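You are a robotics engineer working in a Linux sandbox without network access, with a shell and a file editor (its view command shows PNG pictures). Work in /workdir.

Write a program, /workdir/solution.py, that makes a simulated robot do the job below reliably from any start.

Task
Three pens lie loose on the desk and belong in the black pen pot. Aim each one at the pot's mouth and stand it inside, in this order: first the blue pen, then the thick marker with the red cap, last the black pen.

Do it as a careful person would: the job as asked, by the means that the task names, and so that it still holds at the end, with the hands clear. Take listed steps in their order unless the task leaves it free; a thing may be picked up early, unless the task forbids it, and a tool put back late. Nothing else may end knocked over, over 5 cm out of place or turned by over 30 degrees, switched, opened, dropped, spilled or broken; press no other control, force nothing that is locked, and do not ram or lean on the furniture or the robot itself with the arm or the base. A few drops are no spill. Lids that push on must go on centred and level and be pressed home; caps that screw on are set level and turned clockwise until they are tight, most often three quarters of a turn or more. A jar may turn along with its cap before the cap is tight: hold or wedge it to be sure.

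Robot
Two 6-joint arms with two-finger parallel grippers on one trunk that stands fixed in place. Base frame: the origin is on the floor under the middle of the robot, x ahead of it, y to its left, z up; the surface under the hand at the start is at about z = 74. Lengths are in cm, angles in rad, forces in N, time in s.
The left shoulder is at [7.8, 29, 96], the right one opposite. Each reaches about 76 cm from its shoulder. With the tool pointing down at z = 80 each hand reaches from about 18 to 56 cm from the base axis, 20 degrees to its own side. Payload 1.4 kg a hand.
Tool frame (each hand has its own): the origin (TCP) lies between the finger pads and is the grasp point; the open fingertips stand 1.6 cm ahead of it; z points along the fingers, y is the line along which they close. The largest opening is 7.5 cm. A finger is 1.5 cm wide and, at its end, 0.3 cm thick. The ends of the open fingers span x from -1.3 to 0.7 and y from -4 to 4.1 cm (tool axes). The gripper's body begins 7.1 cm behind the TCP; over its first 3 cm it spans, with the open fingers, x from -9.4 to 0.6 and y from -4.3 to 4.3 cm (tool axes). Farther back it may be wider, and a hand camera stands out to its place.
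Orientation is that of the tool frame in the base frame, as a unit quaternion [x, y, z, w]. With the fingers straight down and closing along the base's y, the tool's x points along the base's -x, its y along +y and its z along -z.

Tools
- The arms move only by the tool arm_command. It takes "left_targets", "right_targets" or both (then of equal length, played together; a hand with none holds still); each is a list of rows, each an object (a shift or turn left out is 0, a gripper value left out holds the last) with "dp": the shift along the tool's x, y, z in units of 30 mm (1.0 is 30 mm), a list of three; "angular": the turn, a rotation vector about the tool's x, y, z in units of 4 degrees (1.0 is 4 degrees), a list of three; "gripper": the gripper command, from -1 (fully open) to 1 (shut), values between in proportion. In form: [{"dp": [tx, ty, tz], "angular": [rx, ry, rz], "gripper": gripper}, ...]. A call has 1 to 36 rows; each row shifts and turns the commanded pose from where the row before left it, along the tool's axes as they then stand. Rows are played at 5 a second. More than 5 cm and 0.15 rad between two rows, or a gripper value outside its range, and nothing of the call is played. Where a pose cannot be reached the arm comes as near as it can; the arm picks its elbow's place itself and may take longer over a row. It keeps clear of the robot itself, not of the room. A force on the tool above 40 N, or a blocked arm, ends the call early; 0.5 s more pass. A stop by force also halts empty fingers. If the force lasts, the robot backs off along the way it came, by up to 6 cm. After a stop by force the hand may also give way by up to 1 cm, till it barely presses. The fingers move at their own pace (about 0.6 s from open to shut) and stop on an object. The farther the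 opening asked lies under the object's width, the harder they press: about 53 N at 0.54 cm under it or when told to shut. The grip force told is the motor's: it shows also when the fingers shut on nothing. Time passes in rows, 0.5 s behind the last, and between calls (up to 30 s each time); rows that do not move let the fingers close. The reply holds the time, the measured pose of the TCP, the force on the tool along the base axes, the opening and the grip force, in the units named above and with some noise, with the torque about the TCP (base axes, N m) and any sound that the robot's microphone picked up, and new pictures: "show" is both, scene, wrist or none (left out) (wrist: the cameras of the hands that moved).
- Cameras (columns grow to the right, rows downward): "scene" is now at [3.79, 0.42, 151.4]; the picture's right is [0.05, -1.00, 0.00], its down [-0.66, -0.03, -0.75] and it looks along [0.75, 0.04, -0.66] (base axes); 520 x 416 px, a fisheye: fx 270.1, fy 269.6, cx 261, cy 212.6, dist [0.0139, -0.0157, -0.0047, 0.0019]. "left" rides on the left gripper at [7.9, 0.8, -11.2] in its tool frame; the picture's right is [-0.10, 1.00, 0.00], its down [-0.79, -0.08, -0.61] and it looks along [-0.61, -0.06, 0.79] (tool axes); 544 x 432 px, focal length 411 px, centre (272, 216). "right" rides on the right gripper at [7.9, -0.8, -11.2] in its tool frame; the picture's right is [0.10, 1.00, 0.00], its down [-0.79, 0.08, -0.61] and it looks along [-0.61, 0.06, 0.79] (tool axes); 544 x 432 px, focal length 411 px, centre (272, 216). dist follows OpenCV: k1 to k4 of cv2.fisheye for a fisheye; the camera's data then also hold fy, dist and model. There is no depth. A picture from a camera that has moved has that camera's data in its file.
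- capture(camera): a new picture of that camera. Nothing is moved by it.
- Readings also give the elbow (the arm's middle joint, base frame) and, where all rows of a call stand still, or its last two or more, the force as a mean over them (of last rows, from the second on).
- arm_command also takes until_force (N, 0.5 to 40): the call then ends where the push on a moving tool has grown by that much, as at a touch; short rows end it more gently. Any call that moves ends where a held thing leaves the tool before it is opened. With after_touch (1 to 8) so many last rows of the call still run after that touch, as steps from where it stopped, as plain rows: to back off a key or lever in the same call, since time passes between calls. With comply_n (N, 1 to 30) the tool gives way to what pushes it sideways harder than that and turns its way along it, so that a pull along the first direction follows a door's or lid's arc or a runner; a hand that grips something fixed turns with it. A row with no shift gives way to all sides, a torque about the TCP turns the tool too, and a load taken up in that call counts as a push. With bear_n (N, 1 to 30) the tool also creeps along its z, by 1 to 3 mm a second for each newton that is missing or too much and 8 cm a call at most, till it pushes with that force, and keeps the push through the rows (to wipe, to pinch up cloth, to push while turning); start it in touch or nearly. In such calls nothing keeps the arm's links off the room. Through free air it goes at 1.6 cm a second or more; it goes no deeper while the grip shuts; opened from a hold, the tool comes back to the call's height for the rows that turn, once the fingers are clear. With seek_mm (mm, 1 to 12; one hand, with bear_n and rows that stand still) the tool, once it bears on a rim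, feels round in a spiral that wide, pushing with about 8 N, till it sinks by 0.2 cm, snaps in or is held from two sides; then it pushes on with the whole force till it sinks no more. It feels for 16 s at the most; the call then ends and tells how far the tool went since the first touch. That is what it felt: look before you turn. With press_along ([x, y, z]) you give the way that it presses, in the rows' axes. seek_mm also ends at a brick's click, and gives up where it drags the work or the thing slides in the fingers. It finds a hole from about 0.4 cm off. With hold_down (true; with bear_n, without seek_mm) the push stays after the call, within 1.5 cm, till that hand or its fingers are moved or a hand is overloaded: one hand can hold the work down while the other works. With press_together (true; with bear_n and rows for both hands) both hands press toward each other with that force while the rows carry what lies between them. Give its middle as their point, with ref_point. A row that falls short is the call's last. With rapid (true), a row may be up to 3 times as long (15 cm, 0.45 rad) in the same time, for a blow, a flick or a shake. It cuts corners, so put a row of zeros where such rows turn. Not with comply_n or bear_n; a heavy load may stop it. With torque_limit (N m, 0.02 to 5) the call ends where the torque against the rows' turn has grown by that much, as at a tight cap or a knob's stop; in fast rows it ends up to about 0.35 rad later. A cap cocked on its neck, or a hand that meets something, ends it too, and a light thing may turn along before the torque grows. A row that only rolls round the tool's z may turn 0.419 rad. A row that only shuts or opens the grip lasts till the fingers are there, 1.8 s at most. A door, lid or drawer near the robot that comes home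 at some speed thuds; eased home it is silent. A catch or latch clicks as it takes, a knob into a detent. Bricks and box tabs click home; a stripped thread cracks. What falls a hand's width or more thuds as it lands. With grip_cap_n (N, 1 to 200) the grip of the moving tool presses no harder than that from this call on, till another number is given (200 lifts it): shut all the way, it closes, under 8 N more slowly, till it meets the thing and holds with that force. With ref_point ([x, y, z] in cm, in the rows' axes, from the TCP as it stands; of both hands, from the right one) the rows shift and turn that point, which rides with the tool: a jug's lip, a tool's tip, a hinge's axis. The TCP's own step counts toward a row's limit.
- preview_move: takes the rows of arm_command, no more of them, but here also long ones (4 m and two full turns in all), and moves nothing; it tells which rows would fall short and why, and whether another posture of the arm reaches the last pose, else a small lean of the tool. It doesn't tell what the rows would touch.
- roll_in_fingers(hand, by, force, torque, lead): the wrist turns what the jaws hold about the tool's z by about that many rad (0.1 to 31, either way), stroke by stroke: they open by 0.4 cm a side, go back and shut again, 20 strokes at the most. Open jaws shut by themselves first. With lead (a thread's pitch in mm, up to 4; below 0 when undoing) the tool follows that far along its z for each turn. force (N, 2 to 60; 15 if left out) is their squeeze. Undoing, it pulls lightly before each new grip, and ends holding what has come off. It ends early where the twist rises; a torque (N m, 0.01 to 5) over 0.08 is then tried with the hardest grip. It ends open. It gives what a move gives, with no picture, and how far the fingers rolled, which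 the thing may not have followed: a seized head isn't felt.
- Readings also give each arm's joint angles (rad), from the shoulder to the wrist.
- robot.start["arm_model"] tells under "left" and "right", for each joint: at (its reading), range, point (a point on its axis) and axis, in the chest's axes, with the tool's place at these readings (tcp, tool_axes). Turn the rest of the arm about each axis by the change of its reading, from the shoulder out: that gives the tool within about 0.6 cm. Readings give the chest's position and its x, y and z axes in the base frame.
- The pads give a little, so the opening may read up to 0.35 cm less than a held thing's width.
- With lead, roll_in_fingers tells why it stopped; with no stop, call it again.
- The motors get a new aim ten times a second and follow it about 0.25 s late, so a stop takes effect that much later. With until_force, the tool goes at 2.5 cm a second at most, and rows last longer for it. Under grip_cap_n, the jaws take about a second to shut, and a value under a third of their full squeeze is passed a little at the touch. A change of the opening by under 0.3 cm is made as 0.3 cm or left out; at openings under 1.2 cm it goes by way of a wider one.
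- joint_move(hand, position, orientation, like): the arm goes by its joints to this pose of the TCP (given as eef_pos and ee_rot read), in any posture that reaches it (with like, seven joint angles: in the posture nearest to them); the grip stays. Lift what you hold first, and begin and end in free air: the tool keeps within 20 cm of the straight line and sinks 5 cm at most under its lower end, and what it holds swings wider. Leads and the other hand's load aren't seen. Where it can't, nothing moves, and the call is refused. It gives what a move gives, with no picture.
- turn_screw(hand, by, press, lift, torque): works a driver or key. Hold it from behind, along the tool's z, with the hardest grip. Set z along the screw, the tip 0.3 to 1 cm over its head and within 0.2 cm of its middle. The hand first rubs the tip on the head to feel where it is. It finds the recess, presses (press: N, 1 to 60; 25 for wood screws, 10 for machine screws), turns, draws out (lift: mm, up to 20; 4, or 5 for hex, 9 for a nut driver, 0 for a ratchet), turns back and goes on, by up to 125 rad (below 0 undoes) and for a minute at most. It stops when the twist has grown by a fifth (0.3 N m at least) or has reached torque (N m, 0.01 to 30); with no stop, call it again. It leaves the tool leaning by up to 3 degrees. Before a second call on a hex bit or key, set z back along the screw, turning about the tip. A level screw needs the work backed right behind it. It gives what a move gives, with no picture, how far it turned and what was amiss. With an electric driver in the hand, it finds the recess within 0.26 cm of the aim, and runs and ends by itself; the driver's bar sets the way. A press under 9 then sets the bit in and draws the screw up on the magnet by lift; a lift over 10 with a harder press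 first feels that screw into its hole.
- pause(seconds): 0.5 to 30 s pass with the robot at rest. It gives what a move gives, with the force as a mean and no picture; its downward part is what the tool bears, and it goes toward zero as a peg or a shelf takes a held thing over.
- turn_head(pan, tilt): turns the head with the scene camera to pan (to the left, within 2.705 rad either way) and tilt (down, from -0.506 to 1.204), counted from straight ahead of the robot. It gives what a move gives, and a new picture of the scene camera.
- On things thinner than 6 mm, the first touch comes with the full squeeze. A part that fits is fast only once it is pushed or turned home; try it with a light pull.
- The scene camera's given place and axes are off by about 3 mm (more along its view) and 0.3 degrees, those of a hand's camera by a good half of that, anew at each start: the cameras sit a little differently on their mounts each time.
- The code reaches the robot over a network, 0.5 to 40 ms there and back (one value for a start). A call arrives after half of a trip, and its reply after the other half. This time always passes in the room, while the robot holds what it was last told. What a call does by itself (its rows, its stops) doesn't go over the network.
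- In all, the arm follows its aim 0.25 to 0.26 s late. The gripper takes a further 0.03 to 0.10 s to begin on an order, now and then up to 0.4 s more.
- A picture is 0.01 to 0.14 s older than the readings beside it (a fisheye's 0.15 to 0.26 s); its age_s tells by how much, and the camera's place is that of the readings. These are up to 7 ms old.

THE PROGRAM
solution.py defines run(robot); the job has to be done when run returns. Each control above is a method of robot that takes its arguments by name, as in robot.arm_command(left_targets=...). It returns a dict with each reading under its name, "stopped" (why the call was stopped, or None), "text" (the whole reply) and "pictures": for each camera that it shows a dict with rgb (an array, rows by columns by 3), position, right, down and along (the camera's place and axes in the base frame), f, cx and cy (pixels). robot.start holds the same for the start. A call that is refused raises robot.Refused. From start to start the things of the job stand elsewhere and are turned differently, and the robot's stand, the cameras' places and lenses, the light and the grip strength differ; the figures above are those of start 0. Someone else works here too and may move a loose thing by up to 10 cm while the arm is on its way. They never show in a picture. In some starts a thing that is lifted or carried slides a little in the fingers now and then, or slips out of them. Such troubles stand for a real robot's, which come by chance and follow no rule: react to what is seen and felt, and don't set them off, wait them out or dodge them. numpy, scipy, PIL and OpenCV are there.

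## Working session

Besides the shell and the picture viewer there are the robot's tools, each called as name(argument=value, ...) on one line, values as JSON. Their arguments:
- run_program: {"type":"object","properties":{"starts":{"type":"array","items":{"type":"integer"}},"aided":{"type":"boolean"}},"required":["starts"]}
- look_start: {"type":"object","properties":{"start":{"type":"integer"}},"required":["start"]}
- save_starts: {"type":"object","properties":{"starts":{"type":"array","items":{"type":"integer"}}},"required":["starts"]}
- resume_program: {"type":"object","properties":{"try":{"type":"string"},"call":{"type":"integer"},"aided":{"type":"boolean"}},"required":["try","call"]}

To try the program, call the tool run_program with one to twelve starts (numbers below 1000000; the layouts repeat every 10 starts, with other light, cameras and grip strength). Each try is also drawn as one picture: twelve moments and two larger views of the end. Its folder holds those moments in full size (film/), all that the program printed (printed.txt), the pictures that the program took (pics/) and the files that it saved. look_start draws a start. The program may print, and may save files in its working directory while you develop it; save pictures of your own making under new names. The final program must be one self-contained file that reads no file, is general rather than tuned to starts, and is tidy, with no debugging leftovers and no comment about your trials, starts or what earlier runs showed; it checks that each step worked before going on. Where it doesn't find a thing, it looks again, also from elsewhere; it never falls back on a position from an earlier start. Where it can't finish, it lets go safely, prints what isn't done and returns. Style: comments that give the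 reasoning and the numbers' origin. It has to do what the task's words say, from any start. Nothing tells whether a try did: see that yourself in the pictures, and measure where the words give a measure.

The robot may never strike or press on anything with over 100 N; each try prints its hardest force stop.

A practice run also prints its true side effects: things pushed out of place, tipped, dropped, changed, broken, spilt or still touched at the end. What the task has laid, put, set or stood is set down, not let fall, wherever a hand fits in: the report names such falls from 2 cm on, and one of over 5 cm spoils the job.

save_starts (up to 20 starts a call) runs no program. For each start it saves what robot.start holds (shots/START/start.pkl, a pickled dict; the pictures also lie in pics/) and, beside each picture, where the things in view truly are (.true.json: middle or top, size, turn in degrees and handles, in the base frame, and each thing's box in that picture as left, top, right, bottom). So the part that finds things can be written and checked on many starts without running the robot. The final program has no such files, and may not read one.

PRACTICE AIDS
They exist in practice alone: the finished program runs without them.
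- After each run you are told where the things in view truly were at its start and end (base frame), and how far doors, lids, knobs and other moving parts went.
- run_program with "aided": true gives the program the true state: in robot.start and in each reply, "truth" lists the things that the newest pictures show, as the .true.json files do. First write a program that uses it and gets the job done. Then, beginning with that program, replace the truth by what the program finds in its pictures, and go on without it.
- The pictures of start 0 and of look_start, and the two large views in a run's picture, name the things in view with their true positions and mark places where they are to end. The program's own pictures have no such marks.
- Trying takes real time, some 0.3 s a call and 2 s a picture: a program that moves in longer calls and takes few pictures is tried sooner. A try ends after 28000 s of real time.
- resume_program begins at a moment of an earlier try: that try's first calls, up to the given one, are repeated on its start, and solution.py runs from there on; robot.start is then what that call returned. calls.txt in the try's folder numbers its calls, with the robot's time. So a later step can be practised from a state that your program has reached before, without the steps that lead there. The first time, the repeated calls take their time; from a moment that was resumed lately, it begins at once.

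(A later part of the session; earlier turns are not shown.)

```bash
cd /workdir; wc -l src/*.py; cat src/10_base.py src/20_arm.py
```

```text
  135 src/10_base.py
  166 src/20_arm.py
  280 src/30_view.py
  120 src/40_map.py
  228 src/50_plan.py
  341 src/60_job.py
 1270 total
import itertools
from copy import copy
from dataclasses import dataclass, replace

import cv2
import numpy as np
from scipy.ndimage import map_coordinates
from scipy.optimize import least_squares
from scipy.spatial.transform import Rotation

# ---------------------------------------------------------------- the things

DESK_Z = 74.0                       # from the robot's description; a touch confirms it at each grip
POT_RADIUS, POT_HEIGHT = 4.0, 9.8   # outer size of the mesh pot
POT_WALL = 0.3                      # its rolled rim and its floor are about this thick
FOOT_BAND, RIM_BAND = 1.2, 0.6      # heights of the solid bands below and above its mesh
RIM_Z, FLOOR_Z = DESK_Z + POT_HEIGHT, DESK_Z + POT_WALL
POT_DEPTH = RIM_Z - FLOOR_Z
UP = np.array([0.0, 0.0, 1.0])
DEG = np.pi / 180
DARK, BLUISH, REDDISH = range(3)    # the colour cues that a View computes

# A paint is told by a cue: the contrast to its surroundings from which it counts, and how much more makes it plain.
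# Black and blue plastic take 35 to 55 % off the desk's light; blue adds 0.1 to 0.3 of its cue where black adds
# 0.05 at most, white adds 0.02 to 0.08 of the same, and red 0.25 to 0.6 of its own.
INK, NAVY, WHITE, RED = (DARK, 0.06, 0.3), (BLUISH, 0.05, 0.08), (BLUISH, 0.005, 0.05), (REDDISH, 0.04, 0.2)


@dataclass(frozen=True)
class Kind:
    name: str
    length: float
    radius: float
    hold: float     # from an end to where a finger lies wholly on the barrel
    found: float    # the match that it takes; clutter or another pen stays 0.07 or more below
    marks: tuple    # (paint, from, to, samples, weight) along the axis; below 0 the paint must be absent


# A ballpoint is a dark barrel of 11.5 cm between two chrome ends. The blue one is
# blue but for 3.3 cm of rubber grip. The marker is white with a red cap of 4.7 cm
# and a red plug of 0.8 cm. The marks past the ends tell a pen from a cable or an edge.
BARREL = ((INK, -5.5, 5.5, 12, 1.0), (INK, -7.6, -6.2, 2, -0.8), (INK, 6.2, 7.6, 2, -0.8))
BLUE = Kind("blue pen", 14.2, 0.5, 2.7, 0.48, BARREL + ((NAVY, -5.4, 2.1, 8, 2.0), (NAVY, 3.0, 5.0, 2, -1.0)))
BLACK = Kind("black pen", 14.2, 0.5, 2.7, 0.6, BARREL + ((NAVY, -4.5, 4.5, 6, -2.0),))
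MARKER = Kind("marker with the red cap", 13.5, 0.9, 2.0, 0.35,
              ((RED, 2.4, 6.4, 5, 1.0), (RED, -6.5, -6.2, 2, 1.0), (WHITE, -5.3, 1.3, 6, 0.5),
               (RED, -5.2, 1.4, 2, -0.7), (RED, -7.4, 7.4, 2, -0.7)))
ORDER = (BLUE, MARKER, BLACK)


@dataclass
class Pen:
    kind: Kind
    centre: np.ndarray
    axis: np.ndarray    # toward the marker's cap or a ballpoint's tip
    score: float = 0.0

    def points(self, n=9):
        return self.centre + np.linspace(-0.5, 0.5, n)[:, None] * self.kind.length * self.axis

    def moved(self, pose):
        return replace(self, centre=apply(pose, self.centre), axis=pose[:3, :3] @ self.axis)


class Setback(Exception):
    """A step did not work; the robot looks again and starts that pen anew."""


# ------------------------------------------------------------------ geometry
# Poses are 4 x 4 matrices. All helpers also take whole stacks of them.

def turn(axis, angle):
    angle = np.asarray(angle, float)
    i, j = {"x": (1, 2), "y": (2, 0), "z": (0, 1)}[axis]
    pose = np.tile(np.eye(4), angle.shape + (1, 1))
    pose[..., i, i] = pose[..., j, j] = np.cos(angle)
    pose[..., j, i], pose[..., i, j] = np.sin(angle), -np.sin(angle)
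    return pose


def shift(vector):
    vector = np.asarray(vector, float)
    pose = np.tile(np.eye(4), vector.shape[:-1] + (1, 1))
    pose[..., :3, 3] = vector
    return pose


def nudge(rotation_vector, vector):
    pose = shift(vector)
    pose[:3, :3] = Rotation.from_rotvec(rotation_vector).as_matrix()
    return pose


def apply(pose, points):
    moved = np.atleast_2d(points) @ np.swapaxes(pose[..., :3, :3], -1, -2) + pose[..., None, :3, 3]
    return moved[..., 0, :] if np.ndim(points) == 1 else moved


def rotation_of(pose):
    return Rotation.from_matrix(pose[..., :3, :3]).as_rotvec()


def is_near(pose, other, distance, angle):
    off = inverse(pose) @ other
    return norm(off[:3, 3]) < distance and norm(rotation_of(off)) < angle


def norm(vectors):
    return np.linalg.norm(vectors, axis=-1)


def unit(vectors):
    return vectors / np.maximum(norm(vectors), 1e-9)[..., None]


def level(angle):
    """The level unit vector with this heading."""
    return np.stack([np.cos(angle), np.sin(angle), np.zeros_like(angle)], -1)


def heading(vector):
    return np.arctan2(vector[..., 1], vector[..., 0])


def grid(*values):
    """All combinations of the given values, as one flat array for each."""
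    return [a.ravel() for a in np.meshgrid(*[np.asarray(v, float) for v in values], indexing="ij")]


def span(half, step):
    n = int(round(half / step))
    return np.arange(-n, n + 1) * step


inverse = np.linalg.inv


# ------------------------------------------------------------------- the arm
# Link lengths and joint ranges are those of robot.start["arm_model"]. Its third
# joint is fixed and left out. The left arm mirrors the right one.

SHOULDER_OUT, UPPER_ARM, FOREARM, WRIST = 2.0, 26.4, 25.22, 7.4
FOREARM_BEND = 0.2402
WRIST_TO_TCP = np.array([4.4, 0.0, 16.63])
JOINT_LOW = np.array([-2.583, -1.536, 0.035, -1.536, 0.035, -2.059])
JOINT_HIGH = np.array([3.019, 2.059, 3.054, 1.536, 3.107, 2.059])
MAX_OPENING = 7.5
PAD = np.array([0.0, 0.0, 1.0])     # where a pen taken from the desk crosses the fingers

# Sections through a finger, from its tip to the gripper's body: z, lowest x and thickness.
# Its other edge is straight, at x = 0.7. The ends are from the robot's description, the
# rest is measured in side views of the hand.
FINGER = np.array([[1.6, -0.7, 0.3], [0.0, -2.0, 0.8], [-2.2, -3.9, 1.6],
                   [-4.0, -6.0, 2.4], [-5.2, -9.3, 2.7], [-7.1, -9.4, 2.7]])


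def hand_parts(opening):
    """The corners of the hand's convex pieces: the fingers' rails, the motor behind them and the fingers."""
    rail = opening / 2 + FINGER[-1, 2]
    parts = [np.array(list(itertools.product(*box))) for box in
             (((-9.4, 0.6), (-rail, rail), (-6.5, -8.0)), ((-7.9, -0.9), (-3.5, 3.5), (-8.0, -18.0)))]
    for side, i in itertools.product((-1, 1), range(len(FINGER) - 1)):
        parts.append(np.array([(x, side * (opening / 2 + y), z) for z, back, thick in FINGER[i:i + 2]
                               for x in (back, 0.7) for y in (0, thick)]))
    return parts


class Arm:
    """One arm: its kinematics, what it was last told, and how far its readings are off."""

    def __init__(self, robot, name):
        self.robot, self.name = robot, name
        self.side = 1.0 if name == "right" else -1.0
        self.shoulder = np.array([6.0, -30.0 * self.side, 96.0])
        self.error = np.zeros(9)    # six joint zero offsets and a shift of the base
        self.reply = robot.start
        self.aim = self.read_pose(self.joints)
        self.mount = inverse(self.aim) @ camera_pose(robot.start["pictures"][name])
        self.other = None           # the other Arm
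        self.held = None            # the gripped Pen, in the tool's frame

    @property
    def joints(self):
        return np.delete(self.reply[self.name + "_joint angles"], 2)

    @property
    def opening(self):
        return self.reply[self.name + "_opening"]

    @property
    def pose(self):
        return self.true_pose(self.joints)

    def read_pose(self, q):
        """The tool's pose as the motors tell it."""
        q = np.moveaxis(q, -1, 0)
        return (shift(self.shoulder) @ turn("z", self.side * q[0]) @ shift([SHOULDER_OUT, 0, 0])
                @ turn("y", q[1]) @ shift(UPPER_ARM * UP)
                @ turn("y", q[2] - FOREARM_BEND) @ shift(FOREARM * UP)
                @ turn("y", q[3] + FOREARM_BEND) @ shift(WRIST * UP)
                @ turn("x", self.side * (q[4] - np.pi / 2)) @ turn("z", self.side * q[5])
                @ shift(WRIST_TO_TCP))

    def true_pose(self, q, error=None):
        error = self.error if error is None else error
        return shift(error[6:]) @ self.read_pose(q + error[:6])

    def solve(self, pose):
        """Joint readings for a true pose, and the room (rad) to the nearest limit; below 0 is out of reach."""
        wrist = apply(pose, -WRIST_TO_TCP) - self.shoulder - self.error[6:]
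        swing = heading(wrist)
        m = turn("z", -swing) @ pose
        pitch = np.arctan2(m[..., 0, 2], m[..., 2, 2]) % (2 * np.pi)
        out = norm(wrist[..., :2]) - SHOULDER_OUT - WRIST * np.sin(pitch)
        high = wrist[..., 2] - WRIST * np.cos(pitch)
        elbow = np.arccos(np.clip((out ** 2 + high ** 2 - UPPER_ARM ** 2 - FOREARM ** 2)
                                  / (2 * UPPER_ARM * FOREARM), -1, 1))
        lift = np.arctan2(out, high) - np.arctan2(FOREARM * np.sin(elbow), UPPER_ARM + FOREARM * np.cos(elbow))
        q = np.stack([self.side * swing, lift, elbow + FOREARM_BEND, pitch - lift - elbow - FOREARM_BEND,
                      np.pi / 2 - self.side * np.arcsin(np.clip(m[..., 1, 2], -1, 1)),
                      self.side * np.arctan2(m[..., 1, 0], m[..., 1, 1])], -1) - self.error[:6]
        # An elbow within 0.3 rad of straight counts as a limit: there the arm can't correct outward.
        return q, np.minimum(np.minimum(q - JOINT_LOW, JOINT_HIGH - q).min(-1), elbow - 0.3)

    def command(self, rows, aim=None, **options):
        """Play rows that end at the given aim, and check that the tool got there."""
        try:
            self.reply = self.robot.arm_command(**{self.name + "_targets": rows}, **options)
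        except self.robot.Refused as refusal:
            raise Setback(f"the {self.name} arm refused a move ({refusal})") from None
        self.aim = self.aim if aim is None else aim
        reached = self.read_pose(self.joints)
        # Sag and a light touch hold the tool back by 1.5 cm at most; twice that means that the call was cut short.
        if self.reply["stopped"] or not is_near(reached, self.aim, 3.0, 10 * DEG):
            self.aim = reached
            raise Setback(f"the {self.name} arm stopped ({self.reply['stopped'] or 'short of its aim'})")

    def play(self, aims, rest=0):
        """Send the tool through these motor-frame poses, one row each, then stand still for some rows."""
        aims = np.array([self.aim, *aims] + [aims[-1]] * rest)
        steps = inverse(aims[:-1]) @ aims[1:]
        rows = [{"dp": (step[:3, 3] / 3.0).tolist(), "angular": (rotation_of(step) / (4 * DEG)).tolist()}
                for step in steps]
        for first in range(0, len(rows), 36):           # 36 rows are the most for one call
            self.command(rows[first:first + 36], aims[min(first + 36, len(rows))])

    def follow(self, route, pace=1.0):
        """Move along a list of joint postures, starting and ending softly.

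        At pace 1 a row is at most 3.5 cm and 0.12 rad, which leaves room to the limits of 5 cm and 0.15 rad.
        """
        q = between(route, 20)
        poses = self.read_pose(q)
        steps = inverse(poses[:-1]) @ poses[1:]
        rows = np.maximum(norm(steps[:, :3, 3]) / 3.5, norm(rotation_of(steps)) / 0.12) / pace
        done = np.r_[0, np.cumsum(rows + 1e-9)]
        speed = np.r_[0.33, 0.67, np.ones(max(int(np.ceil(done[-1])) - 2, 0)), 0.67, 0.33]
        share = np.cumsum(speed) / speed.sum()
        poses = self.read_pose(np.stack([np.interp(share * done[-1], done, joint) for joint in q.T], -1))
        # The tool trails its aim. That lead is faded out on the way, so the first row doesn't jump.
        lead = inverse(self.read_pose(q[0])) @ self.aim
        self.play([pose @ nudge((1 - s) * rotation_of(lead), (1 - s) * lead[:3, 3])
                   for pose, s in zip(poses, share)], rest=1)

    def glide(self, target, step=1.0, rest=1):
        """Go straight to a true pose nearby. The aim keeps its lead, so friction and sag cancel."""
        q, room = self.solve(target)
        if room < -0.1:
            raise Setback(f"the {self.name} arm can't reach")
        way = inverse(self.read_pose(self.joints)) @ self.read_pose(q)
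        n = int(max(norm(way[:3, 3]) / step, norm(rotation_of(way)) / 0.06)) + 1
        self.play([self.aim @ nudge(s * rotation_of(way), s * way[:3, 3]) for s in np.arange(1, n + 1) / n], rest)

    def settle(self, target, within=0.25):
        for _ in range(3):
            if is_near(self.pose, target, within, 1.5 * DEG):
                break
            self.glide(target)

    def set_opening(self, width, **options):
        self.command([{"gripper": float(np.clip(1 - 2 * width / MAX_OPENING, -1, 1))}], **options)

    def look(self, show="wrist"):
        self.command([{}], show=show)
        return self.view()

    def view(self):
        """The last picture of this hand's camera, placed with the arm's calibration, less the hand itself."""
        return self.blank(View(self.reply["pictures"][self.name], self.pose @ self.mount), margin=4)

    def blank(self, view, margin=1):
        return view.without([apply(self.pose, part) for part in hand_parts(self.opening)], margin)

    def parked(self, ahead=26.0):
        """High in front of its shoulder, the hand is out of the head's view and the other hand's way."""
        return self.solve(shift([ahead, -32.0 * self.side, 100.0]) @ turn("y", np.pi - 0.15))[0]


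def between(route, n):
    """Postures along a route, n to each leg."""
    return np.concatenate([np.linspace(a, b, n, endpoint=False) for a, b in zip(route, route[1:])] + [route[-1:]])
```

```bash
cd /workdir; cat src/30_view.py
```

```text
# --------------------------------------------------------------- the cameras

def camera_pose(picture):
    pose = shift(picture["position"])
    pose[:3, :3] = Rotation.from_matrix(np.c_[picture["right"], picture["down"], picture["along"]]).as_matrix()
    return pose


class View:
    """A picture and its camera, asked by points in the base frame.

    The cues are logarithms of the colours and only their differences between nearby
    points are used, so brightness and colour cast drop out.
    """

    def __init__(self, picture, pose=None):
        self.picture = picture
        self.pose = camera_pose(picture) if pose is None else pose
        self.fisheye = picture.get("model") == "fisheye"
        # A pen is 3 px wide for the head, so its picture is hardly smoothed. The 10 calms the grain in black.
        rgb = cv2.GaussianBlur(np.asarray(picture["rgb"], np.float32), (0, 0), 0.5 if self.fisheye else 1.3) + 10
        r, g, b = np.moveaxis(rgb, -1, 0)
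        self.cues = np.stack([-np.log(r + g), np.log(2 * b / (r + g)), np.log(r / g)], -1)
        self.brightness = np.percentile(r + g, 80)

    @property
    def place(self):
        return self.pose[:3, 3]

    def without(self, bodies, margin=0):
        """This view with convex bodies, each given by its corners, and some pixels round them blanked out."""
        hidden = np.zeros(self.cues.shape[:2], np.uint8)
        for corners in bodies:
            cv2.fillConvexPoly(hidden, cv2.convexHull(self.project(corners).round().astype(np.int32)), 1)
        view = copy(self)
        view.cues = self.cues.copy()
        view.cues[cv2.dilate(hidden, disc(2 * margin + 1)) > 0] = np.nan
        return view

    def project(self, points):
        p, local = self.picture, (points - self.place) @ self.pose[:3, :3]
        if self.fisheye:
            angle = np.arctan2(norm(local[..., :2]), local[..., 2])
            flat = unit(local[..., :2]) * (angle * np.polyval([*p["dist"][::-1], 1], angle ** 2))[..., None]
        else:
            flat = local[..., :2] / np.maximum(local[..., 2:], 0.1)
        return flat * [p["f"], p.get("fy", p["f"])] + [p["cx"] - 0.5, p["cy"] - 0.5]

    def at(self, points):
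        """The cues where these points appear; NaN outside the picture and where it is blanked out."""
        uv = self.project(points).astype(np.float32).reshape(-1, 2)
        table = np.resize(uv, (len(uv) // 500 + 1, 500, 2))     # remap takes no side of over 32767
        cues = cv2.remap(self.cues, table, None, cv2.INTER_LINEAR, borderValue=[np.nan] * 3)
        return cues.reshape(-1, 3)[:len(uv)].reshape(points.shape)

    def pixel_size(self, points):
        return norm(points - self.place)[..., None] / self.picture["f"]

    def across_rod(self, points, along, radius):
        """For a rod through each point: two points just within its outline, and two past the shadow beside it."""
        across = unit(np.cross(along, points - self.place))
        inner, outer = np.maximum(0.7 * radius - self.pixel_size(points), 0) * across, (radius + 0.7) * across
        return points + np.array([inner, -inner, outer, -outer])

    def stripe(self, paint, points, along, radius):
        """From 0 to 1: how plainly a rod of this paint through each point stands out from both of its sides."""
        cue, floor, full = paint
        cues = self.at(self.across_rod(points, along, radius))
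        step = cues[:2].mean(0) - cues[2:]
        # Taken as a share of the surroundings' light, the faint tint of a black thing counts for little.
        light = np.exp(-np.maximum(step[..., DARK], 0))
        contrast = 1 - light if cue == DARK else light * np.expm1(step[..., cue])
        return np.tanh(np.maximum(np.fmin(*contrast) - floor, 0) / full)

    def new_stripe(self, before, points, along, radius):
        """The same for a rod of any colour that an earlier view from the same place lacks."""
        samples = self.across_rod(points, along, radius)
        change = (self.at(samples) - before.at(samples)) * np.float32([1, 2, 2])    # tints vary less than light
        # A shadow or another exposure changes both sides alike; the edge of a bigger thing doesn't.
        contrast = norm(change[:2].mean(0) - change[2:]).min(0) - 0.5 * norm(change[2] - change[3])
        return np.tanh(np.maximum(contrast - 0.03, 0) / 0.15)


def search(score, halves, steps, keep=4, rounds=3):
    """The offsets within +-halves that score best: a grid, then finer grids round its best few."""
    steps = np.array(steps, float)
    trials = np.stack(grid(*map(span, halves, steps)), -1)
    around = np.stack(grid(*[(-1, 0, 1) if half else (0,) for half in halves]), -1)
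    for _ in range(rounds):
        steps = steps / 2
        best = trials[np.argsort(-score(trials))[:keep]]
        trials = np.unique((best[:, None] + around * steps).reshape(-1, len(steps)).round(6), axis=0)
    scores = score(trials)
    return trials[np.argmax(scores)], scores.max()


# ------------------------------------------------------------ finding things

RING = level(np.arange(0, 360, 10) * DEG)


def pen_match(view, kind, centres, axes, unseen=0.0):
    """From 0 to 1: how well each guess fits the pen's marks. A mark that is out of sight counts as `unseen`."""
    total = 0.0
    for paint, first, last, count, weight in kind.marks:
        points = centres[:, None] + np.linspace(first, last, count)[:, None] * axes[:, None]
        found = view.stripe(paint, points, axes[:, None], kind.radius)
        total = total + weight * np.nan_to_num(found, nan=unseen if weight > 0 else 0.0).sum(1)
    return total / sum(count * max(weight, 0) for *_, count, weight in kind.marks)


def refine_pen(view, pen, reach, twist, unseen=0.0):
    """The best fit for a pen that lies on the desk within reach (cm) and twist (rad) of a guess."""
    def guesses(t):
        return (pen.centre + t[:, :1] * pen.axis + t[:, 1:2] * np.cross(UP, pen.axis),
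                level(heading(pen.axis) + t[:, 2]))

    def match(t):   # what the picture leaves open stays as it was guessed
        return pen_match(view, pen.kind, *guesses(t), unseen) - 0.01 * np.sum((t / [reach, reach, twist]) ** 2, 1)

    best, score = search(match, (reach, reach, twist), (0.5, 0.3, 3 * DEG))
    centres, axes = guesses(best[None])
    return Pen(pen.kind, centres[0], axes[0], score)


def desk_points(step):
    """A grid over all of the desk that either arm can reach."""
    x, y = np.meshgrid(np.arange(15, 95, step), np.arange(-55, 55, step), indexing="ij")
    return np.stack([x, y, np.full_like(x, DESK_Z)], -1)


def find_pen(view, kind, desk, pot):
    """The best fit for this pen anywhere on the desk."""
    # A pen in the pot can look just like one that lies behind it. Leaning across the
    # pot it ends 12 cm high and 5.4 cm from the middle; upright, 14.6 cm high.
    view = view.without([np.concatenate([pot + radius * RING + height * UP for radius, height in
                                         ((POT_RADIUS, 0.0), (5.4, 12.0), (POT_RADIUS, 14.6))])])
    (cue, _, _), first, last = kind.marks[0][:3]
    points = desk_points(0.4) + kind.radius * UP
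    top = np.nan_to_num(view.at(points)[..., cue], nan=0.0).astype(np.float32)
    # Only thin streaks (under 3.6 cm) of the pen's main colour can be part of it.
    streaks = cv2.morphologyEx(top, cv2.MORPH_TOPHAT, disc(9))
    seeds = points[streaks > 0.15]
    if not len(seeds):
        return Pen(kind, points[0, 0], level(0.0))
    index, angle = grid(range(len(seeds)), np.arange(0, 360, 6) * DEG)
    middles, axes = seeds[index.astype(int)], level(angle)
    for side in (-0.35, 0.35):      # a cheap first test: the streak goes on to both sides
        cells = (middles + side * (last - first) * axes - points[0, 0])[:, :2] / 0.4
        keep = np.argsort(-map_coordinates(streaks, cells.T, order=1))[:len(axes) // 3 + 50]
        middles, axes = middles[keep], axes[keep]
    centres = middles - (first + last) / 2 * axes
    scores = pen_match(view, kind, centres, axes) * desk.freedom(centres, axes)
    found = []
    for _ in range(3):
        i = np.argmax(scores)
        pen = refine_pen(view, Pen(kind, centres[i], axes[i]), 1.0, 6 * DEG)
        if kind is BLACK:   # black streaks abound among the headphones, but those don't lie free
            pen.score *= desk.freedom(pen.centre[None], pen.axis[None])[0] ** 1.5
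        found.append(pen)
        scores[(norm(centres - centres[i]) < 2) & (axes @ axes[i] > 0.9)] = -np.inf
    return max(found, key=lambda pen: pen.score)


# The edges of the pot's two solid bands: radius, height on the near and on the far side, and 1 if black is inward.
FOOT_EDGE = (POT_RADIUS, 0.0, FOOT_BAND, 1)
POT_EDGES = (FOOT_EDGE, (POT_RADIUS, POT_HEIGHT - RIM_BAND, POT_HEIGHT, 1),
             (POT_RADIUS - POT_WALL, POT_HEIGHT, POT_HEIGHT - RIM_BAND, -1))


def pot_match(view, poses, edges=POT_EDGES, exact=False):
    """Up to 1: how plainly the pot's edges show for each of its poses.

    The usual test forgives some millimetres, for a search. The exact one peaks right on the edge.
    """
    eyes = apply(inverse(poses), view.place)[:, None]
    near = np.sum(eyes * RING, -1, keepdims=True) > POT_RADIUS
    pixel = view.pixel_size(poses[:, None, :3, 3])
    fits = []
    for edge in edges:
        radius, near_z, far_z, side = edge
        points = radius * RING + np.where(near, near_z, far_z) * UP
        out = side * unit(np.cross(np.cross(UP, RING), eyes - points))
        outer = 0.12 if exact else 0.15 + 1.3 * pixel
        inner = outer if edge is FOOT_EDGE else 0.12
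        black, light = (view.at(apply(poses, points + way * out))[..., DARK] for way in (-inner, outer))
        if exact:   # blur is even in plain brightness; in its logarithm it would shift the edge
            fit = (np.exp(-light) - np.exp(-black)) / view.brightness
        else:
            if edge is FOOT_EDGE:   # the floor is black all over, which tells it from the rim
                black = np.minimum(black, view.at(apply(poses, points - 1.5 * RING))[..., DARK] + 0.1)
            fit = np.tanh((black - light) / 0.6)
        fits.append(np.nan_to_num(fit, nan=0.2).mean(1))
    return np.mean(fits, axis=0)


def find_pot(view):
    """Where the pot stands on the desk, and how well that fits (up to 1)."""
    points = desk_points(0.5)
    dark = np.nan_to_num(view.at(points)[..., DARK], nan=0.0).astype(np.float32)
    blob = cv2.blur(dark, (11, 11)) - cv2.blur(dark, (23, 23))      # 5.5 cm fit inside its floor, 11.5 cm round it
    seeds = points.reshape(-1, 3)[np.argsort(-blob.ravel())[:4000]]
    place = seeds[np.argmax(pot_match(view, shift(seeds)))]
    place = place + search(lambda t: pot_match(view, shift(place + t), exact=True), (0.6, 0.6, 0), (0.2, 0.2, 1))[0]
    return place, pot_match(view, shift([place]))[0]


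def sight_pot(view, pot, doubt):
    """The pot's pose in the frame of a hand camera whose own pose is in doubt by so many cm there, and the fit."""
    ray = unit(pot - view.place)
    across = unit(np.cross(UP, ray))
    axes = np.array([across, np.cross(ray, across), ray])

    def poses(t):   # shifted across and along the line of sight, and tipped about its foot
        return shift(pot + t[:, :3] @ axes) @ turn("x", t[:, 3] * DEG) @ turn("y", t[:, 4] * DEG)

    best = np.zeros(5)
    for halves, steps, options in (((doubt, doubt, 2, 0, 0), (0.3, 0.3, 2, 1, 1), {"edges": [FOOT_EDGE]}),
                                   ((0, 0, 2, 12, 12), (1, 1, 1, 1.5, 1.5), {}),
                                   ((0.2, 0.2, 1, 2, 2), (0.1, 0.1, 0.5, 1, 1), {"exact": True})):
        best = best + search(lambda t: pot_match(view, poses(best + t), **options), halves, steps)[0]
    found = poses(best[None])
    return inverse(view.pose) @ found[0], pot_match(view, found)[0]


def find_held(views, befores, pose, held):
    """Where a pen really is in the tool's frame: it may have slid or swung, and the arm's readings are off.

    Clutter lies behind it, so it is told both by its paint and by being new since the views before.
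    """
    frame = held_frame(held)[:3, :3]
    # From 2 cm past the fingers to the pen's foot, and two points beyond, where it must have ended.
    half = held.kind.length / 2
    along = np.sign(held.axis[0]) * np.r_[np.linspace(held.kind.hold + 2 - half, half - 1, 10), half + 0.5, half + 1.5]
    weights = np.r_[np.full(10, 0.1), -0.1, -0.1]

    def guesses(t):
        swing = turn("y", t[:, 3])      # about the line between the pads
        return apply(swing, held.centre - PAD) + PAD + t[:, :3] @ frame.T, apply(swing, held.axis)

    def match(t):
        centres, axes = guesses(t)
        centres, axes = apply(pose, centres), axes @ pose[:3, :3].T
        points = centres[:, None] + along[:, None] * axes[:, None]
        fits = [pen_match(view, held.kind, centres, axes, unseen=0.2) for view in views]
        fits += [np.nan_to_num(view.new_stripe(before, points, axes[:, None], held.kind.radius), nan=0.2) @ weights
                 for view, before in zip(views, befores)]
        # Mostly the pen sits as before, and one camera alone can't tell depth: it takes a plainly better
        # fit to believe a change. A slide, though, is about as likely to be large as small.
        change = np.sum((t / [1.5, 0.6, 0.8, 8 * DEG]) ** 2, axis=1)
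        return np.mean(fits, axis=0) - 0.04 * np.log1p(change)

    best, score = search(match, (1.5, 1.5, 1.5, 50 * DEG), (1.5, 0.5, 0.5, 4 * DEG), keep=6)
    centres, axes = guesses(best[None])
    return Pen(held.kind, centres[0], axes[0], score)


def find_standing(views, pot, kind):
    """The best fit for this pen between the pot's floor and its mouth, either way up."""
    inner = POT_RADIUS - kind.radius

    def guesses(t, way_up):
        foot = pot + np.c_[t[:, :2], np.full(len(t), POT_WALL)]
        axes = unit(np.c_[t[:, 2:] - t[:, :2], np.full(len(t), POT_DEPTH)])
        return foot + kind.length / 2 * axes, way_up * axes

    def match(t, way_up):
        scores = np.full(len(t), -1.0)
        inside = (norm(t[:, :2]) < inner) & (norm(t[:, 2:]) < inner)
        scores[inside] = np.mean([pen_match(view, kind, *guesses(t[inside], way_up)) for view in views], axis=0)
        return scores

    found = []
    for way_up in (1, -1):
        best, score = search(lambda t: match(t, way_up), [inner] * 4, (0.9, 0.9, 0.5, 0.5))
        centres, axes = guesses(best[None], way_up)
        found.append(Pen(kind, centres[0], axes[0], score))
    return max(found, key=lambda pen: pen.score)
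```

```bash
cd /workdir; cat src/40_map.py src/50_plan.py
```

```text
# ------------------------------------------------------- what else is around

def disc(size):
    return cv2.getStructuringElement(cv2.MORPH_ELLIPSE, (size, size))


def wider_than(mask, cells):
    return cv2.morphologyEx(mask.astype(np.uint8), cv2.MORPH_OPEN, disc(cells))


class DeskMap:
    """Where the desk is free and where other things stand, from the head's picture.

    There is no depth, so heights go by the kind of thing: keyboard, sponge and cables
    are under 3.5 cm, and a pale, bluish patch is the mug of 9.5 cm.
    """

    STEP, LOW, TALL = 0.5, 3.5, 10.0

    def __init__(self, view):
        self.eye = view.place
        self.points = desk_points(self.STEP)
        cues = cv2.GaussianBlur(np.nan_to_num(view.at(self.points)), (0, 0), 0.7)
        # The brighter half of the area is nearly all desk. Lamp and screen light it
        # unevenly, so its colour is then followed from place to place, over some 8 cm.
        odd = cues - np.median(cues[cues[..., DARK] < np.median(cues[..., DARK])], axis=0)
        for slack in (1.5, 1.2, 1.0):
            bare = ((odd[..., DARK] < 0.3 * slack) & (odd[..., BLUISH] < 0.035 * slack)
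                    & (odd[..., BLUISH] > -0.2) & (np.abs(odd[..., REDDISH]) < 0.15))
            weight = bare.astype(np.float32)
            odd = cues - (cv2.GaussianBlur(cues * weight[..., None], (0, 0), 16)
                          / (cv2.GaussianBlur(weight, (0, 0), 16)[..., None] + 1e-9))
        # Coffee stains are a little darker and browner than the desk; a wide deep blue patch is the cloth.
        stain = ((odd[..., DARK] < 0.6) & (odd[..., BLUISH] < -0.02) & (odd[..., BLUISH] > -0.2)
                 & (odd[..., REDDISH] > 0.01) & (odd[..., REDDISH] < 0.15))
        cloth = cv2.dilate(wider_than(odd[..., BLUISH] > 0.4, 11), disc(7)) > 0
        self.flat = bare | stain | cloth
        # The mug's shaded side and handle have the desk's colour; they reach 4 cm past its pale patch.
        # That patch is high on the mug, which so stands some 4.5 cm nearer than it looks.
        pale = cv2.dilate(wider_than((odd[..., BLUISH] > 0.035) & (odd[..., DARK] < 0.4) & ~cloth, 6), disc(17))
        self.tall = cv2.dilate(pale, np.ones((10, 1), np.uint8), anchor=(0, 0))
        _, labels = cv2.connectedComponents(wider_than(bare | stain, 5))
        self.top = labels == np.argmax(np.bincount(labels[labels > 0], minlength=2))    # not the floor beyond the edge
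        self.from_low = self.from_tall = self.from_any = None

    def at(self, layer, points):
        cells = (points[..., :2] - self.points[0, 0, :2]) / self.STEP
        return map_coordinates(layer.astype(np.float32), np.moveaxis(cells, -1, 0), order=1, mode="nearest")

    def apart_from(self, pot, pens):
        """Work out the distances to everything but the pot and the pens, whose shapes are known better."""
        axis = pot + np.linspace(0, POT_HEIGHT + 3, 9)[:, None] * UP
        hidden = self.eye + (axis - self.eye) * (self.eye[2] - DESK_Z) / (self.eye[2] - axis[:, 2:])
        known = [norm(self.points[:, :, None, :2] - centres[:, :2]).min(-1) < radius for centres, radius in
                 [(hidden, POT_RADIUS + 1.8)] + [(pen.points(15), pen.kind.radius + 1.2) for pen in pens]]
        low = wider_than(~np.any([self.flat] + known, axis=0), 3)
        taken = ~np.any([self.top] + known[1:], axis=0)
        taken[0] = True
        self.from_low, self.from_tall, self.from_any = (
            self.STEP * cv2.distanceTransform((mask == 0).astype(np.uint8), cv2.DIST_L2, 5)
            for mask in (low, self.tall, taken))

    def freedom(self, centres, axes):
        """The share of a loop round each pen, 2 cm off, that lies on flat ground."""
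        along, across = np.r_[span(7.5, 1.5), span(7.5, 1.5), -8.5, 8.5], np.r_[[-2] * 11, [2] * 11, 0, 0]
        loop = centres[:, None] + along[:, None] * axes[:, None] + across[:, None] * np.cross(UP, axes)[:, None]
        return self.at(self.flat, loop).mean(1)


def beside_or_above(beside, above):
    """The distance to an upright block, from those to its side and to its top."""
    return np.where((beside > 0) & (above > 0), np.hypot(beside, above), np.maximum(beside, above))


def from_pen(points, pen):
    along = np.clip((points - pen.centre) @ pen.axis, -pen.kind.length / 2, pen.kind.length / 2)
    return norm(points - pen.centre - along[..., None] * pen.axis) - pen.kind.radius


def hand_spheres(arm, opening):
    """The hand's outline as rows of x, y, z and radius in the tool's frame."""
    fingers = [(x, side * (opening / 2 + thick), z, 0) for z, back, thick in FINGER for side in (-1, 1)
               for x in np.linspace(back, 0.7, int((0.7 - back) / 3) + 2)]
    body = [(x, y, z, 0) for x in np.linspace(-9.4, 0.6, 4) for y in (-4.3, 0, 4.3) for z in (-7.1, -9.5)]
    wrist = [(-4.4, 0, z, 4.2) for z in (-12, -16, -20, -24)]
    camera = [(8.7, -0.9 * arm.side, -12.3, 2.3), (5.5, 0, -12.5, 1), (3, 0, -12.7, 1)]     # a cube on a stalk
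    return np.array(fingers + body + wrist + camera)


def short_of(value, wanted):
    """A cost that is 0 where the value suffices and 1 where it is nil."""
    return np.maximum(1 - value / wanted, 0) ** 2


class Room:
    """What is known of the desk, and how well a pose of a hand keeps clear of it."""

    def __init__(self):
        self.map = None
        self.pot = None
        self.lying = {}     # Kind: Pen on the desk
        self.standing = {}  # Kind: Pen in the pot

    def move_pot(self, pot):
        self.standing = {kind: pen.moved(shift(pot - self.pot)) for kind, pen in self.standing.items()}
        self.pot = pot

    def gaps(self, poses, spheres, target=None):
        """For each pose the least gap to the pot with its pens, to other things, and to the desk."""
        points, radii = apply(poses, spheres[:, :3]), spheres[:, 3]
        height = points[..., 2] - DESK_Z
        pot = [beside_or_above(norm(points[..., :2] - self.pot[:2]) - POT_RADIUS, height - POT_HEIGHT)]
        pot += [from_pen(points, pen) for pen in self.standing.values()]
        other = [np.hypot(self.map.at(layer, points), np.maximum(height - top, 0))
                 for layer, top in ((self.map.from_low, DeskMap.LOW), (self.map.from_tall, DeskMap.TALL))]
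        other += [from_pen(points, pen) for kind, pen in self.lying.items() if kind is not target]
        return ((np.min(pot, axis=0) - radii).min(-1), (np.min(other, axis=0) - radii).min(-1),
                (height - radii)[..., spheres[:, 2] < -4.5].min(-1))    # the fingertips may touch the desk


# ------------------------------------------------------------------ planning
# A pen is gripped across, with its long end toward the tool's +x, the camera's side.
# Raising the wrist then stands it up, and leaves the hand beside the pot's mouth rather
# than over it, which the arm could not reach. A cost of about 1 is a tight fit.

FINGER_GAP = 1.0    # room between each open finger and the pen
LOOK_HEIGHTS = (8.0, 3.5)
# Heights of a pen's foot over the pot's floor at which its aim is checked: 3 cm above
# the pens that stand 4.5 cm out of the pot, just above the rim, and just inside.
AIM_HEIGHTS = (POT_DEPTH + 7.5, POT_DEPTH + 1.5, POT_DEPTH - 2.5)
USUAL_TILT = 15 * DEG   # so gripped, the fingers later slope up and away from the rim


def overhead(arm, poses, height):
    """Poses this much higher; past 3.5 cm they also draw in, as the arm reaches less far up there."""
    inward = -level(heading(poses[..., :3, 3] - arm.shoulder))
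    return shift(height * UP + 0.35 * max(height - 3.5, 0) * inward) @ poses


def grip_pose(kind, centre, bearing, along, tilt, lean):
    """The tool at a lying pen, its lowest fingertip corner on the desk.

    The tool's x has this bearing; it grips `along` from the pen's middle, tilted along the pen and leaning across.
    """
    tip_height = 0.7 * np.abs(np.sin(tilt)) + kind.radius * np.abs(np.sin(lean))
    depth = 1.6 - (kind.radius - tip_height) / (np.cos(tilt) * np.cos(lean))    # where the pen crosses the tool's z
    return (shift(centre + np.asarray(along)[..., None] * level(bearing)) @ turn("z", bearing + np.pi)
            @ turn("y", np.pi) @ turn("x", lean) @ turn("y", tilt) @ shift(-np.asarray(depth)[..., None] * UP))


def usual_grip(kind, centre, bearing):
    return grip_pose(kind, centre, bearing, kind.hold - kind.length / 2, USUAL_TILT, 0.0)


def desk_cost(room, arm, kind, poses, watched):
    """How tight it is to come down to these poses at the desk, with the other hand watching the pot or parked."""
    path = np.stack([poses] + [overhead(arm, poses, height) for height in LOOK_HEIGHTS])
    slack = arm.solve(path)[1].min(0)
    cost = np.where(slack > 0.02, 2 * short_of(slack, 0.2), np.inf)
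    ok = np.isfinite(cost)
    if ok.any():
        spheres = hand_spheres(arm, 2 * (kind.radius + FINGER_GAP))
        pot, other, desk = (gap.min(0) for gap in room.gaps(path[:, ok], spheres, kind))
        cost[ok] += 6 * short_of(pot, 2.5) + 4 * short_of(other, 1.2) + 8 * short_of(desk, 3.5)
        # The hands meet when their middle lines are 10 cm apart.
        spine = np.linspace(0, -1.45, 4)[:, None] * WRIST_TO_TCP
        theirs = apply(arm.other.true_pose(plan_watch(room, arm.other) if watched else arm.other.parked()), spine)
        cost[ok] += 20 * short_of(norm(apply(path[:, ok], spine)[..., None, :] - theirs).min((0, 2, 3)) - 10, 8.0)
    return cost


@dataclass
class Grip:
    arm: Arm
    flip: float     # the tool's x against the pen's axis: 0 or pi
    along: float
    tilt: float
    lean: float
    for_pot: bool
    cost: float

    def pose(self, pen):
        return grip_pose(pen.kind, pen.centre, heading(pen.axis) + self.flip, self.along, self.tilt, self.lean)


def plan_grip(room, arms, pen, for_pot, flips=(0, np.pi)):
    """The best grip: at one end and fit for standing the pen up, or else anywhere, just to move it."""
    end = pen.kind.length / 2 - pen.kind.hold
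    # Leaning lifts one fingertip off the desk, so the thin pens allow less of it.
    leans = span(20 if pen.kind is MARKER else 10, 5) * DEG
    if for_pot:
        flip, along, tilt, lean = grid(flips, (-end,), np.arange(5, 21, 5) * DEG, leans)
        wish = 0.3 * ((tilt - USUAL_TILT) / (10 * DEG)) ** 2
    else:
        flip, along, tilt, lean = grid(flips, span(end, end / 2), np.arange(-40, 21, 5) * DEG, leans)
        wish = 0.3 * (tilt / (30 * DEG)) ** 2 + 0.15 * (along / end) ** 2
    wish = wish + (lean / leans[-1]) ** 2
    poses = grip_pose(pen.kind, pen.centre, heading(pen.axis) + flip, along, tilt, lean)
    grips = []
    for arm in arms:
        cost = wish + desk_cost(room, arm, pen.kind, poses, for_pot) + 0.1 * norm(arm.solve(poses)[0] - arm.joints)
        i = np.argmin(cost)
        grips.append(Grip(arm, flip[i], along[i], tilt[i], lean[i], for_pot, cost[i]))
    return min(grips, key=lambda grip: grip.cost)


def held_frame(held):
    """In the tool's frame: a frame at the held pen's middle, with x toward its end on the camera's side."""
    x = held.axis * np.sign(held.axis[0])
    y = unit(np.array([0.0, 1.0, 0.0]) - x[1] * x)
    frame = shift(held.centre)
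    frame[:3, :3] = np.c_[x, y, np.cross(x, y)]
    return frame


def foot_of(held, pose):
    return apply(pose @ held_frame(held), np.array([held.kind.length / 2, 0, 0]))


def plan_lay_down(room, arm):
    """The tool's pose for laying the held pen on free desk, where it is easy to grip for the pot."""
    kind = arm.held.kind
    x, y, bearing = grid(np.arange(33, 58, 3), span(28, 4), np.arange(0, 360, 20) * DEG)
    centres = np.c_[x, y, np.full_like(x, DESK_Z + kind.radius)]
    points = centres[:, None] + span(7, 3.5)[:, None] * level(bearing)[:, None]
    free = np.min([room.map.at(room.map.from_any, points)]
                  + [from_pen(points, pen) for pen in room.lying.values()], axis=(0, 2))
    keep = free > min(3.0, 0.7 * free.max())
    centres, bearing, free = centres[keep], bearing[keep], free[keep]
    poses = shift(centres) @ turn("z", bearing + np.pi) @ turn("y", np.pi) @ inverse(held_frame(arm.held))
    regrip = np.min([desk_cost(room, other, kind, usual_grip(kind, centres, bearing + flip), True)
                     for other in arms_for_pot(room, arm, kind) or [arm] for flip in (0, np.pi)], axis=0)
    # A pen may roll a little when it is let go, so it should lie 8 cm from the desk's edge and from other things.
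    cost = (desk_cost(room, arm, kind, poses, False) + np.minimum(regrip, 20) + 2 * short_of(free, 8.0)
            + 0.15 * norm(arm.solve(poses)[0] - arm.joints))
    if not np.isfinite(cost).any():
        raise Setback("there is no free place to lay the pen down")
    return poses[np.argmin(cost)]


@dataclass
class Entry:
    """A straight way into the pot."""
    foot: np.ndarray    # where it meets the pot's floor
    bearing: float      # where the fingers point, and the pen's top leans
    lean: float
    cost: float

    @property
    def down(self):
        return -np.cos(self.lean) * UP - np.sin(self.lean) * level(self.bearing)

    def miss(self, point):
        return norm(np.cross(point - self.foot, self.down))

    def pose(self, held, height):
        """The tool's pose with the held pen on this line, its foot so high above the floor."""
        return upright_pose(held, self.foot - self.down * height / np.cos(self.lean), self.bearing, self.lean)


def upright_pose(held, foot, bearing, lean):
    return (shift(foot) @ turn("z", bearing) @ turn("y", np.pi / 2 + lean)
            @ shift([-held.kind.length / 2, 0, 0]) @ inverse(held_frame(held)))


def plan_entry(room, arm, held, blocked=()):
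    """The way into the pot that keeps farthest from its wall, the pens already there and points found blocked.

    The pen had best lean a little away from the hand: once let go it then rests on the far rim, clear of the fingers.
    """
    x, y, swing, lean = grid(span(2.4, 0.4), span(2.4, 0.4), np.arange(0, 46, 7.5) * DEG,
                             np.array([-14, -8, -2, 4, 8, 13, 20]) * DEG)
    bearing = heading(room.pot - arm.shoulder) + arm.side * swing
    heights = np.r_[np.linspace(0, POT_DEPTH, 7), POT_DEPTH + np.array([1.5, 3.0, 4.5]), AIM_HEIGHTS[0]]
    line = (np.c_[room.pot[0] + x, room.pot[1] + y, np.full_like(x, FLOOR_Z)][:, None]
            + heights[:, None] * (UP + np.tan(lean)[:, None] * level(bearing))[:, None])
    wall = POT_RADIUS - POT_WALL - held.kind.radius - norm(line[..., :2] - room.pot[:2])
    # Coming in 20 degrees from the side leaves the head's view of the pen open.
    cost = (5 * short_of(wall[:, 6], 2.0) + 2 * short_of(wall[:, 0], 1.5) + 0.01 * (x ** 2 + y ** 2)
            + 0.4 * ((swing - 20 * DEG) / (20 * DEG)) ** 2 + 0.1 * np.abs(lean - 8 * DEG) / (5 * DEG))
    for pen in room.standing.values():
        cost += 2 * short_of(from_pen(line, pen).min(1) - held.kind.radius, 1.2)
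    for point in blocked:
        cost += 6 * short_of(norm(line - point).min(1), 2.5)
    low, high = (upright_pose(held, line[:, i], bearing, lean) for i in (0, -1))
    slack = np.minimum(arm.solve(low)[1], arm.solve(high)[1])
    cost = np.where(slack > 0.03, cost + 2 * short_of(slack, 0.2), np.inf)
    best = np.argsort(cost)[:1200]
    pot, other, desk = room.gaps(low[best], hand_spheres(arm, 2 * held.kind.radius + 1.0))
    cost = cost[best] + 4 * short_of(pot, 1.2) + 2 * short_of(other, 1.2) + 8 * short_of(desk, 3.0)
    i = best[np.argmin(cost)]
    return Entry(line[i, 0], bearing[i], lean[i], cost.min())


def arms_for_pot(room, arm, kind):
    """Those of the two arms that can stand such a pen in the pot."""
    held = Pen(kind, np.zeros(3), level(0.0)).moved(inverse(usual_grip(kind, np.zeros(3), 0.0)))
    return [one for one in (arm, arm.other) if np.isfinite(plan_entry(room, one, held).cost)]


def plan_view(arm, target, swing, dip, distance, roll):
    """A posture whose camera looks at the target from about this side (degrees) and distance."""
    more = np.stack(grid(span(45, 15), span(15, 7.5), span(12, 4), span(45, 15)))
    cost = np.sum((more / [[25], [10], [6], [30]]) ** 2, axis=0)
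    swing, dip, distance, roll = more + [[swing], [dip], [distance], [roll]]
    # The target goes 9 degrees above the picture's middle, where the fingers hide nothing.
    poses = (shift(target) @ turn("z", heading(target - arm.shoulder) + arm.side * swing * DEG)
             @ turn("y", np.pi / 2 + dip * DEG) @ shift(-distance[:, None] * UP)
             @ turn("z", np.pi / 2 + arm.side * roll * DEG) @ turn("x", -9 * DEG) @ inverse(arm.mount))
    q, slack = arm.solve(poses)
    cost[(slack < 0.08) | (poses[:, 2, 3] < RIM_Z + 7)] = np.inf    # above the tops of pens in the pot
    if not np.isfinite(cost).any():
        raise Setback(f"the {arm.name} hand can't look there")
    return q[np.argmin(cost)]


def plan_watch(room, arm):
    """The posture in which a hand sees the pot, and a pen above it, from the side."""
    return plan_view(arm, room.pot + 8 * UP, 40, 45, 43, 0)


def raised(arm, q, height):
    higher, slack = arm.solve(overhead(arm, arm.true_pose(q), height))
    return higher if slack > -0.02 else q - [0, height / 50, 0, 0, 0, 0]    # the hand is some 50 cm from the shoulder


def plan_route(room, arm, goal):
    """Postures from here to the goal: the shortest and lowest way that keeps clear of things."""
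    spheres = swung = hand_spheres(arm, arm.opening)
    if arm.held:    # a pen can swing in the fingers unnoticed, and must miss the pot even then
        fan = apply(turn("y", span(60, 20) * DEG), arm.held.points(6) - PAD) + PAD
        spheres, swung = (np.r_[spheres, np.c_[points, np.full(len(points), arm.held.kind.radius)]]
                          for points in (arm.held.points(), fan.reshape(-1, 3)))

    def cost(route):
        poses = arm.true_pose(between(route, 8))
        lowest = (apply(poses, spheres[:, :3])[..., 2] - spheres[:, 3]).min(-1) - DESK_Z
        risk = (2 * short_of(room.gaps(poses, swung)[0], 4.0) + short_of(room.gaps(poses, spheres)[1], 4.0)
                + short_of(lowest, 3.5))
        lengths = norm(np.diff(apply(poses, spheres[:, :3]), axis=0)).max(-1)
        return lengths @ (1 + 20 * (risk[1:] + risk[:-1]))

    start = arm.joints
    stations = [[[raised(arm, q, height)] if height else [] for height in heights]
                for q, heights in ((start, (0, 5, 11)), ((start + goal) / 2, (0, 5, 11, 18)), (goal, (0, 5, 11)))]
    return min(([start, *a, *b, *c, goal] for a, b, c in itertools.product(*stations)), key=cost)
```

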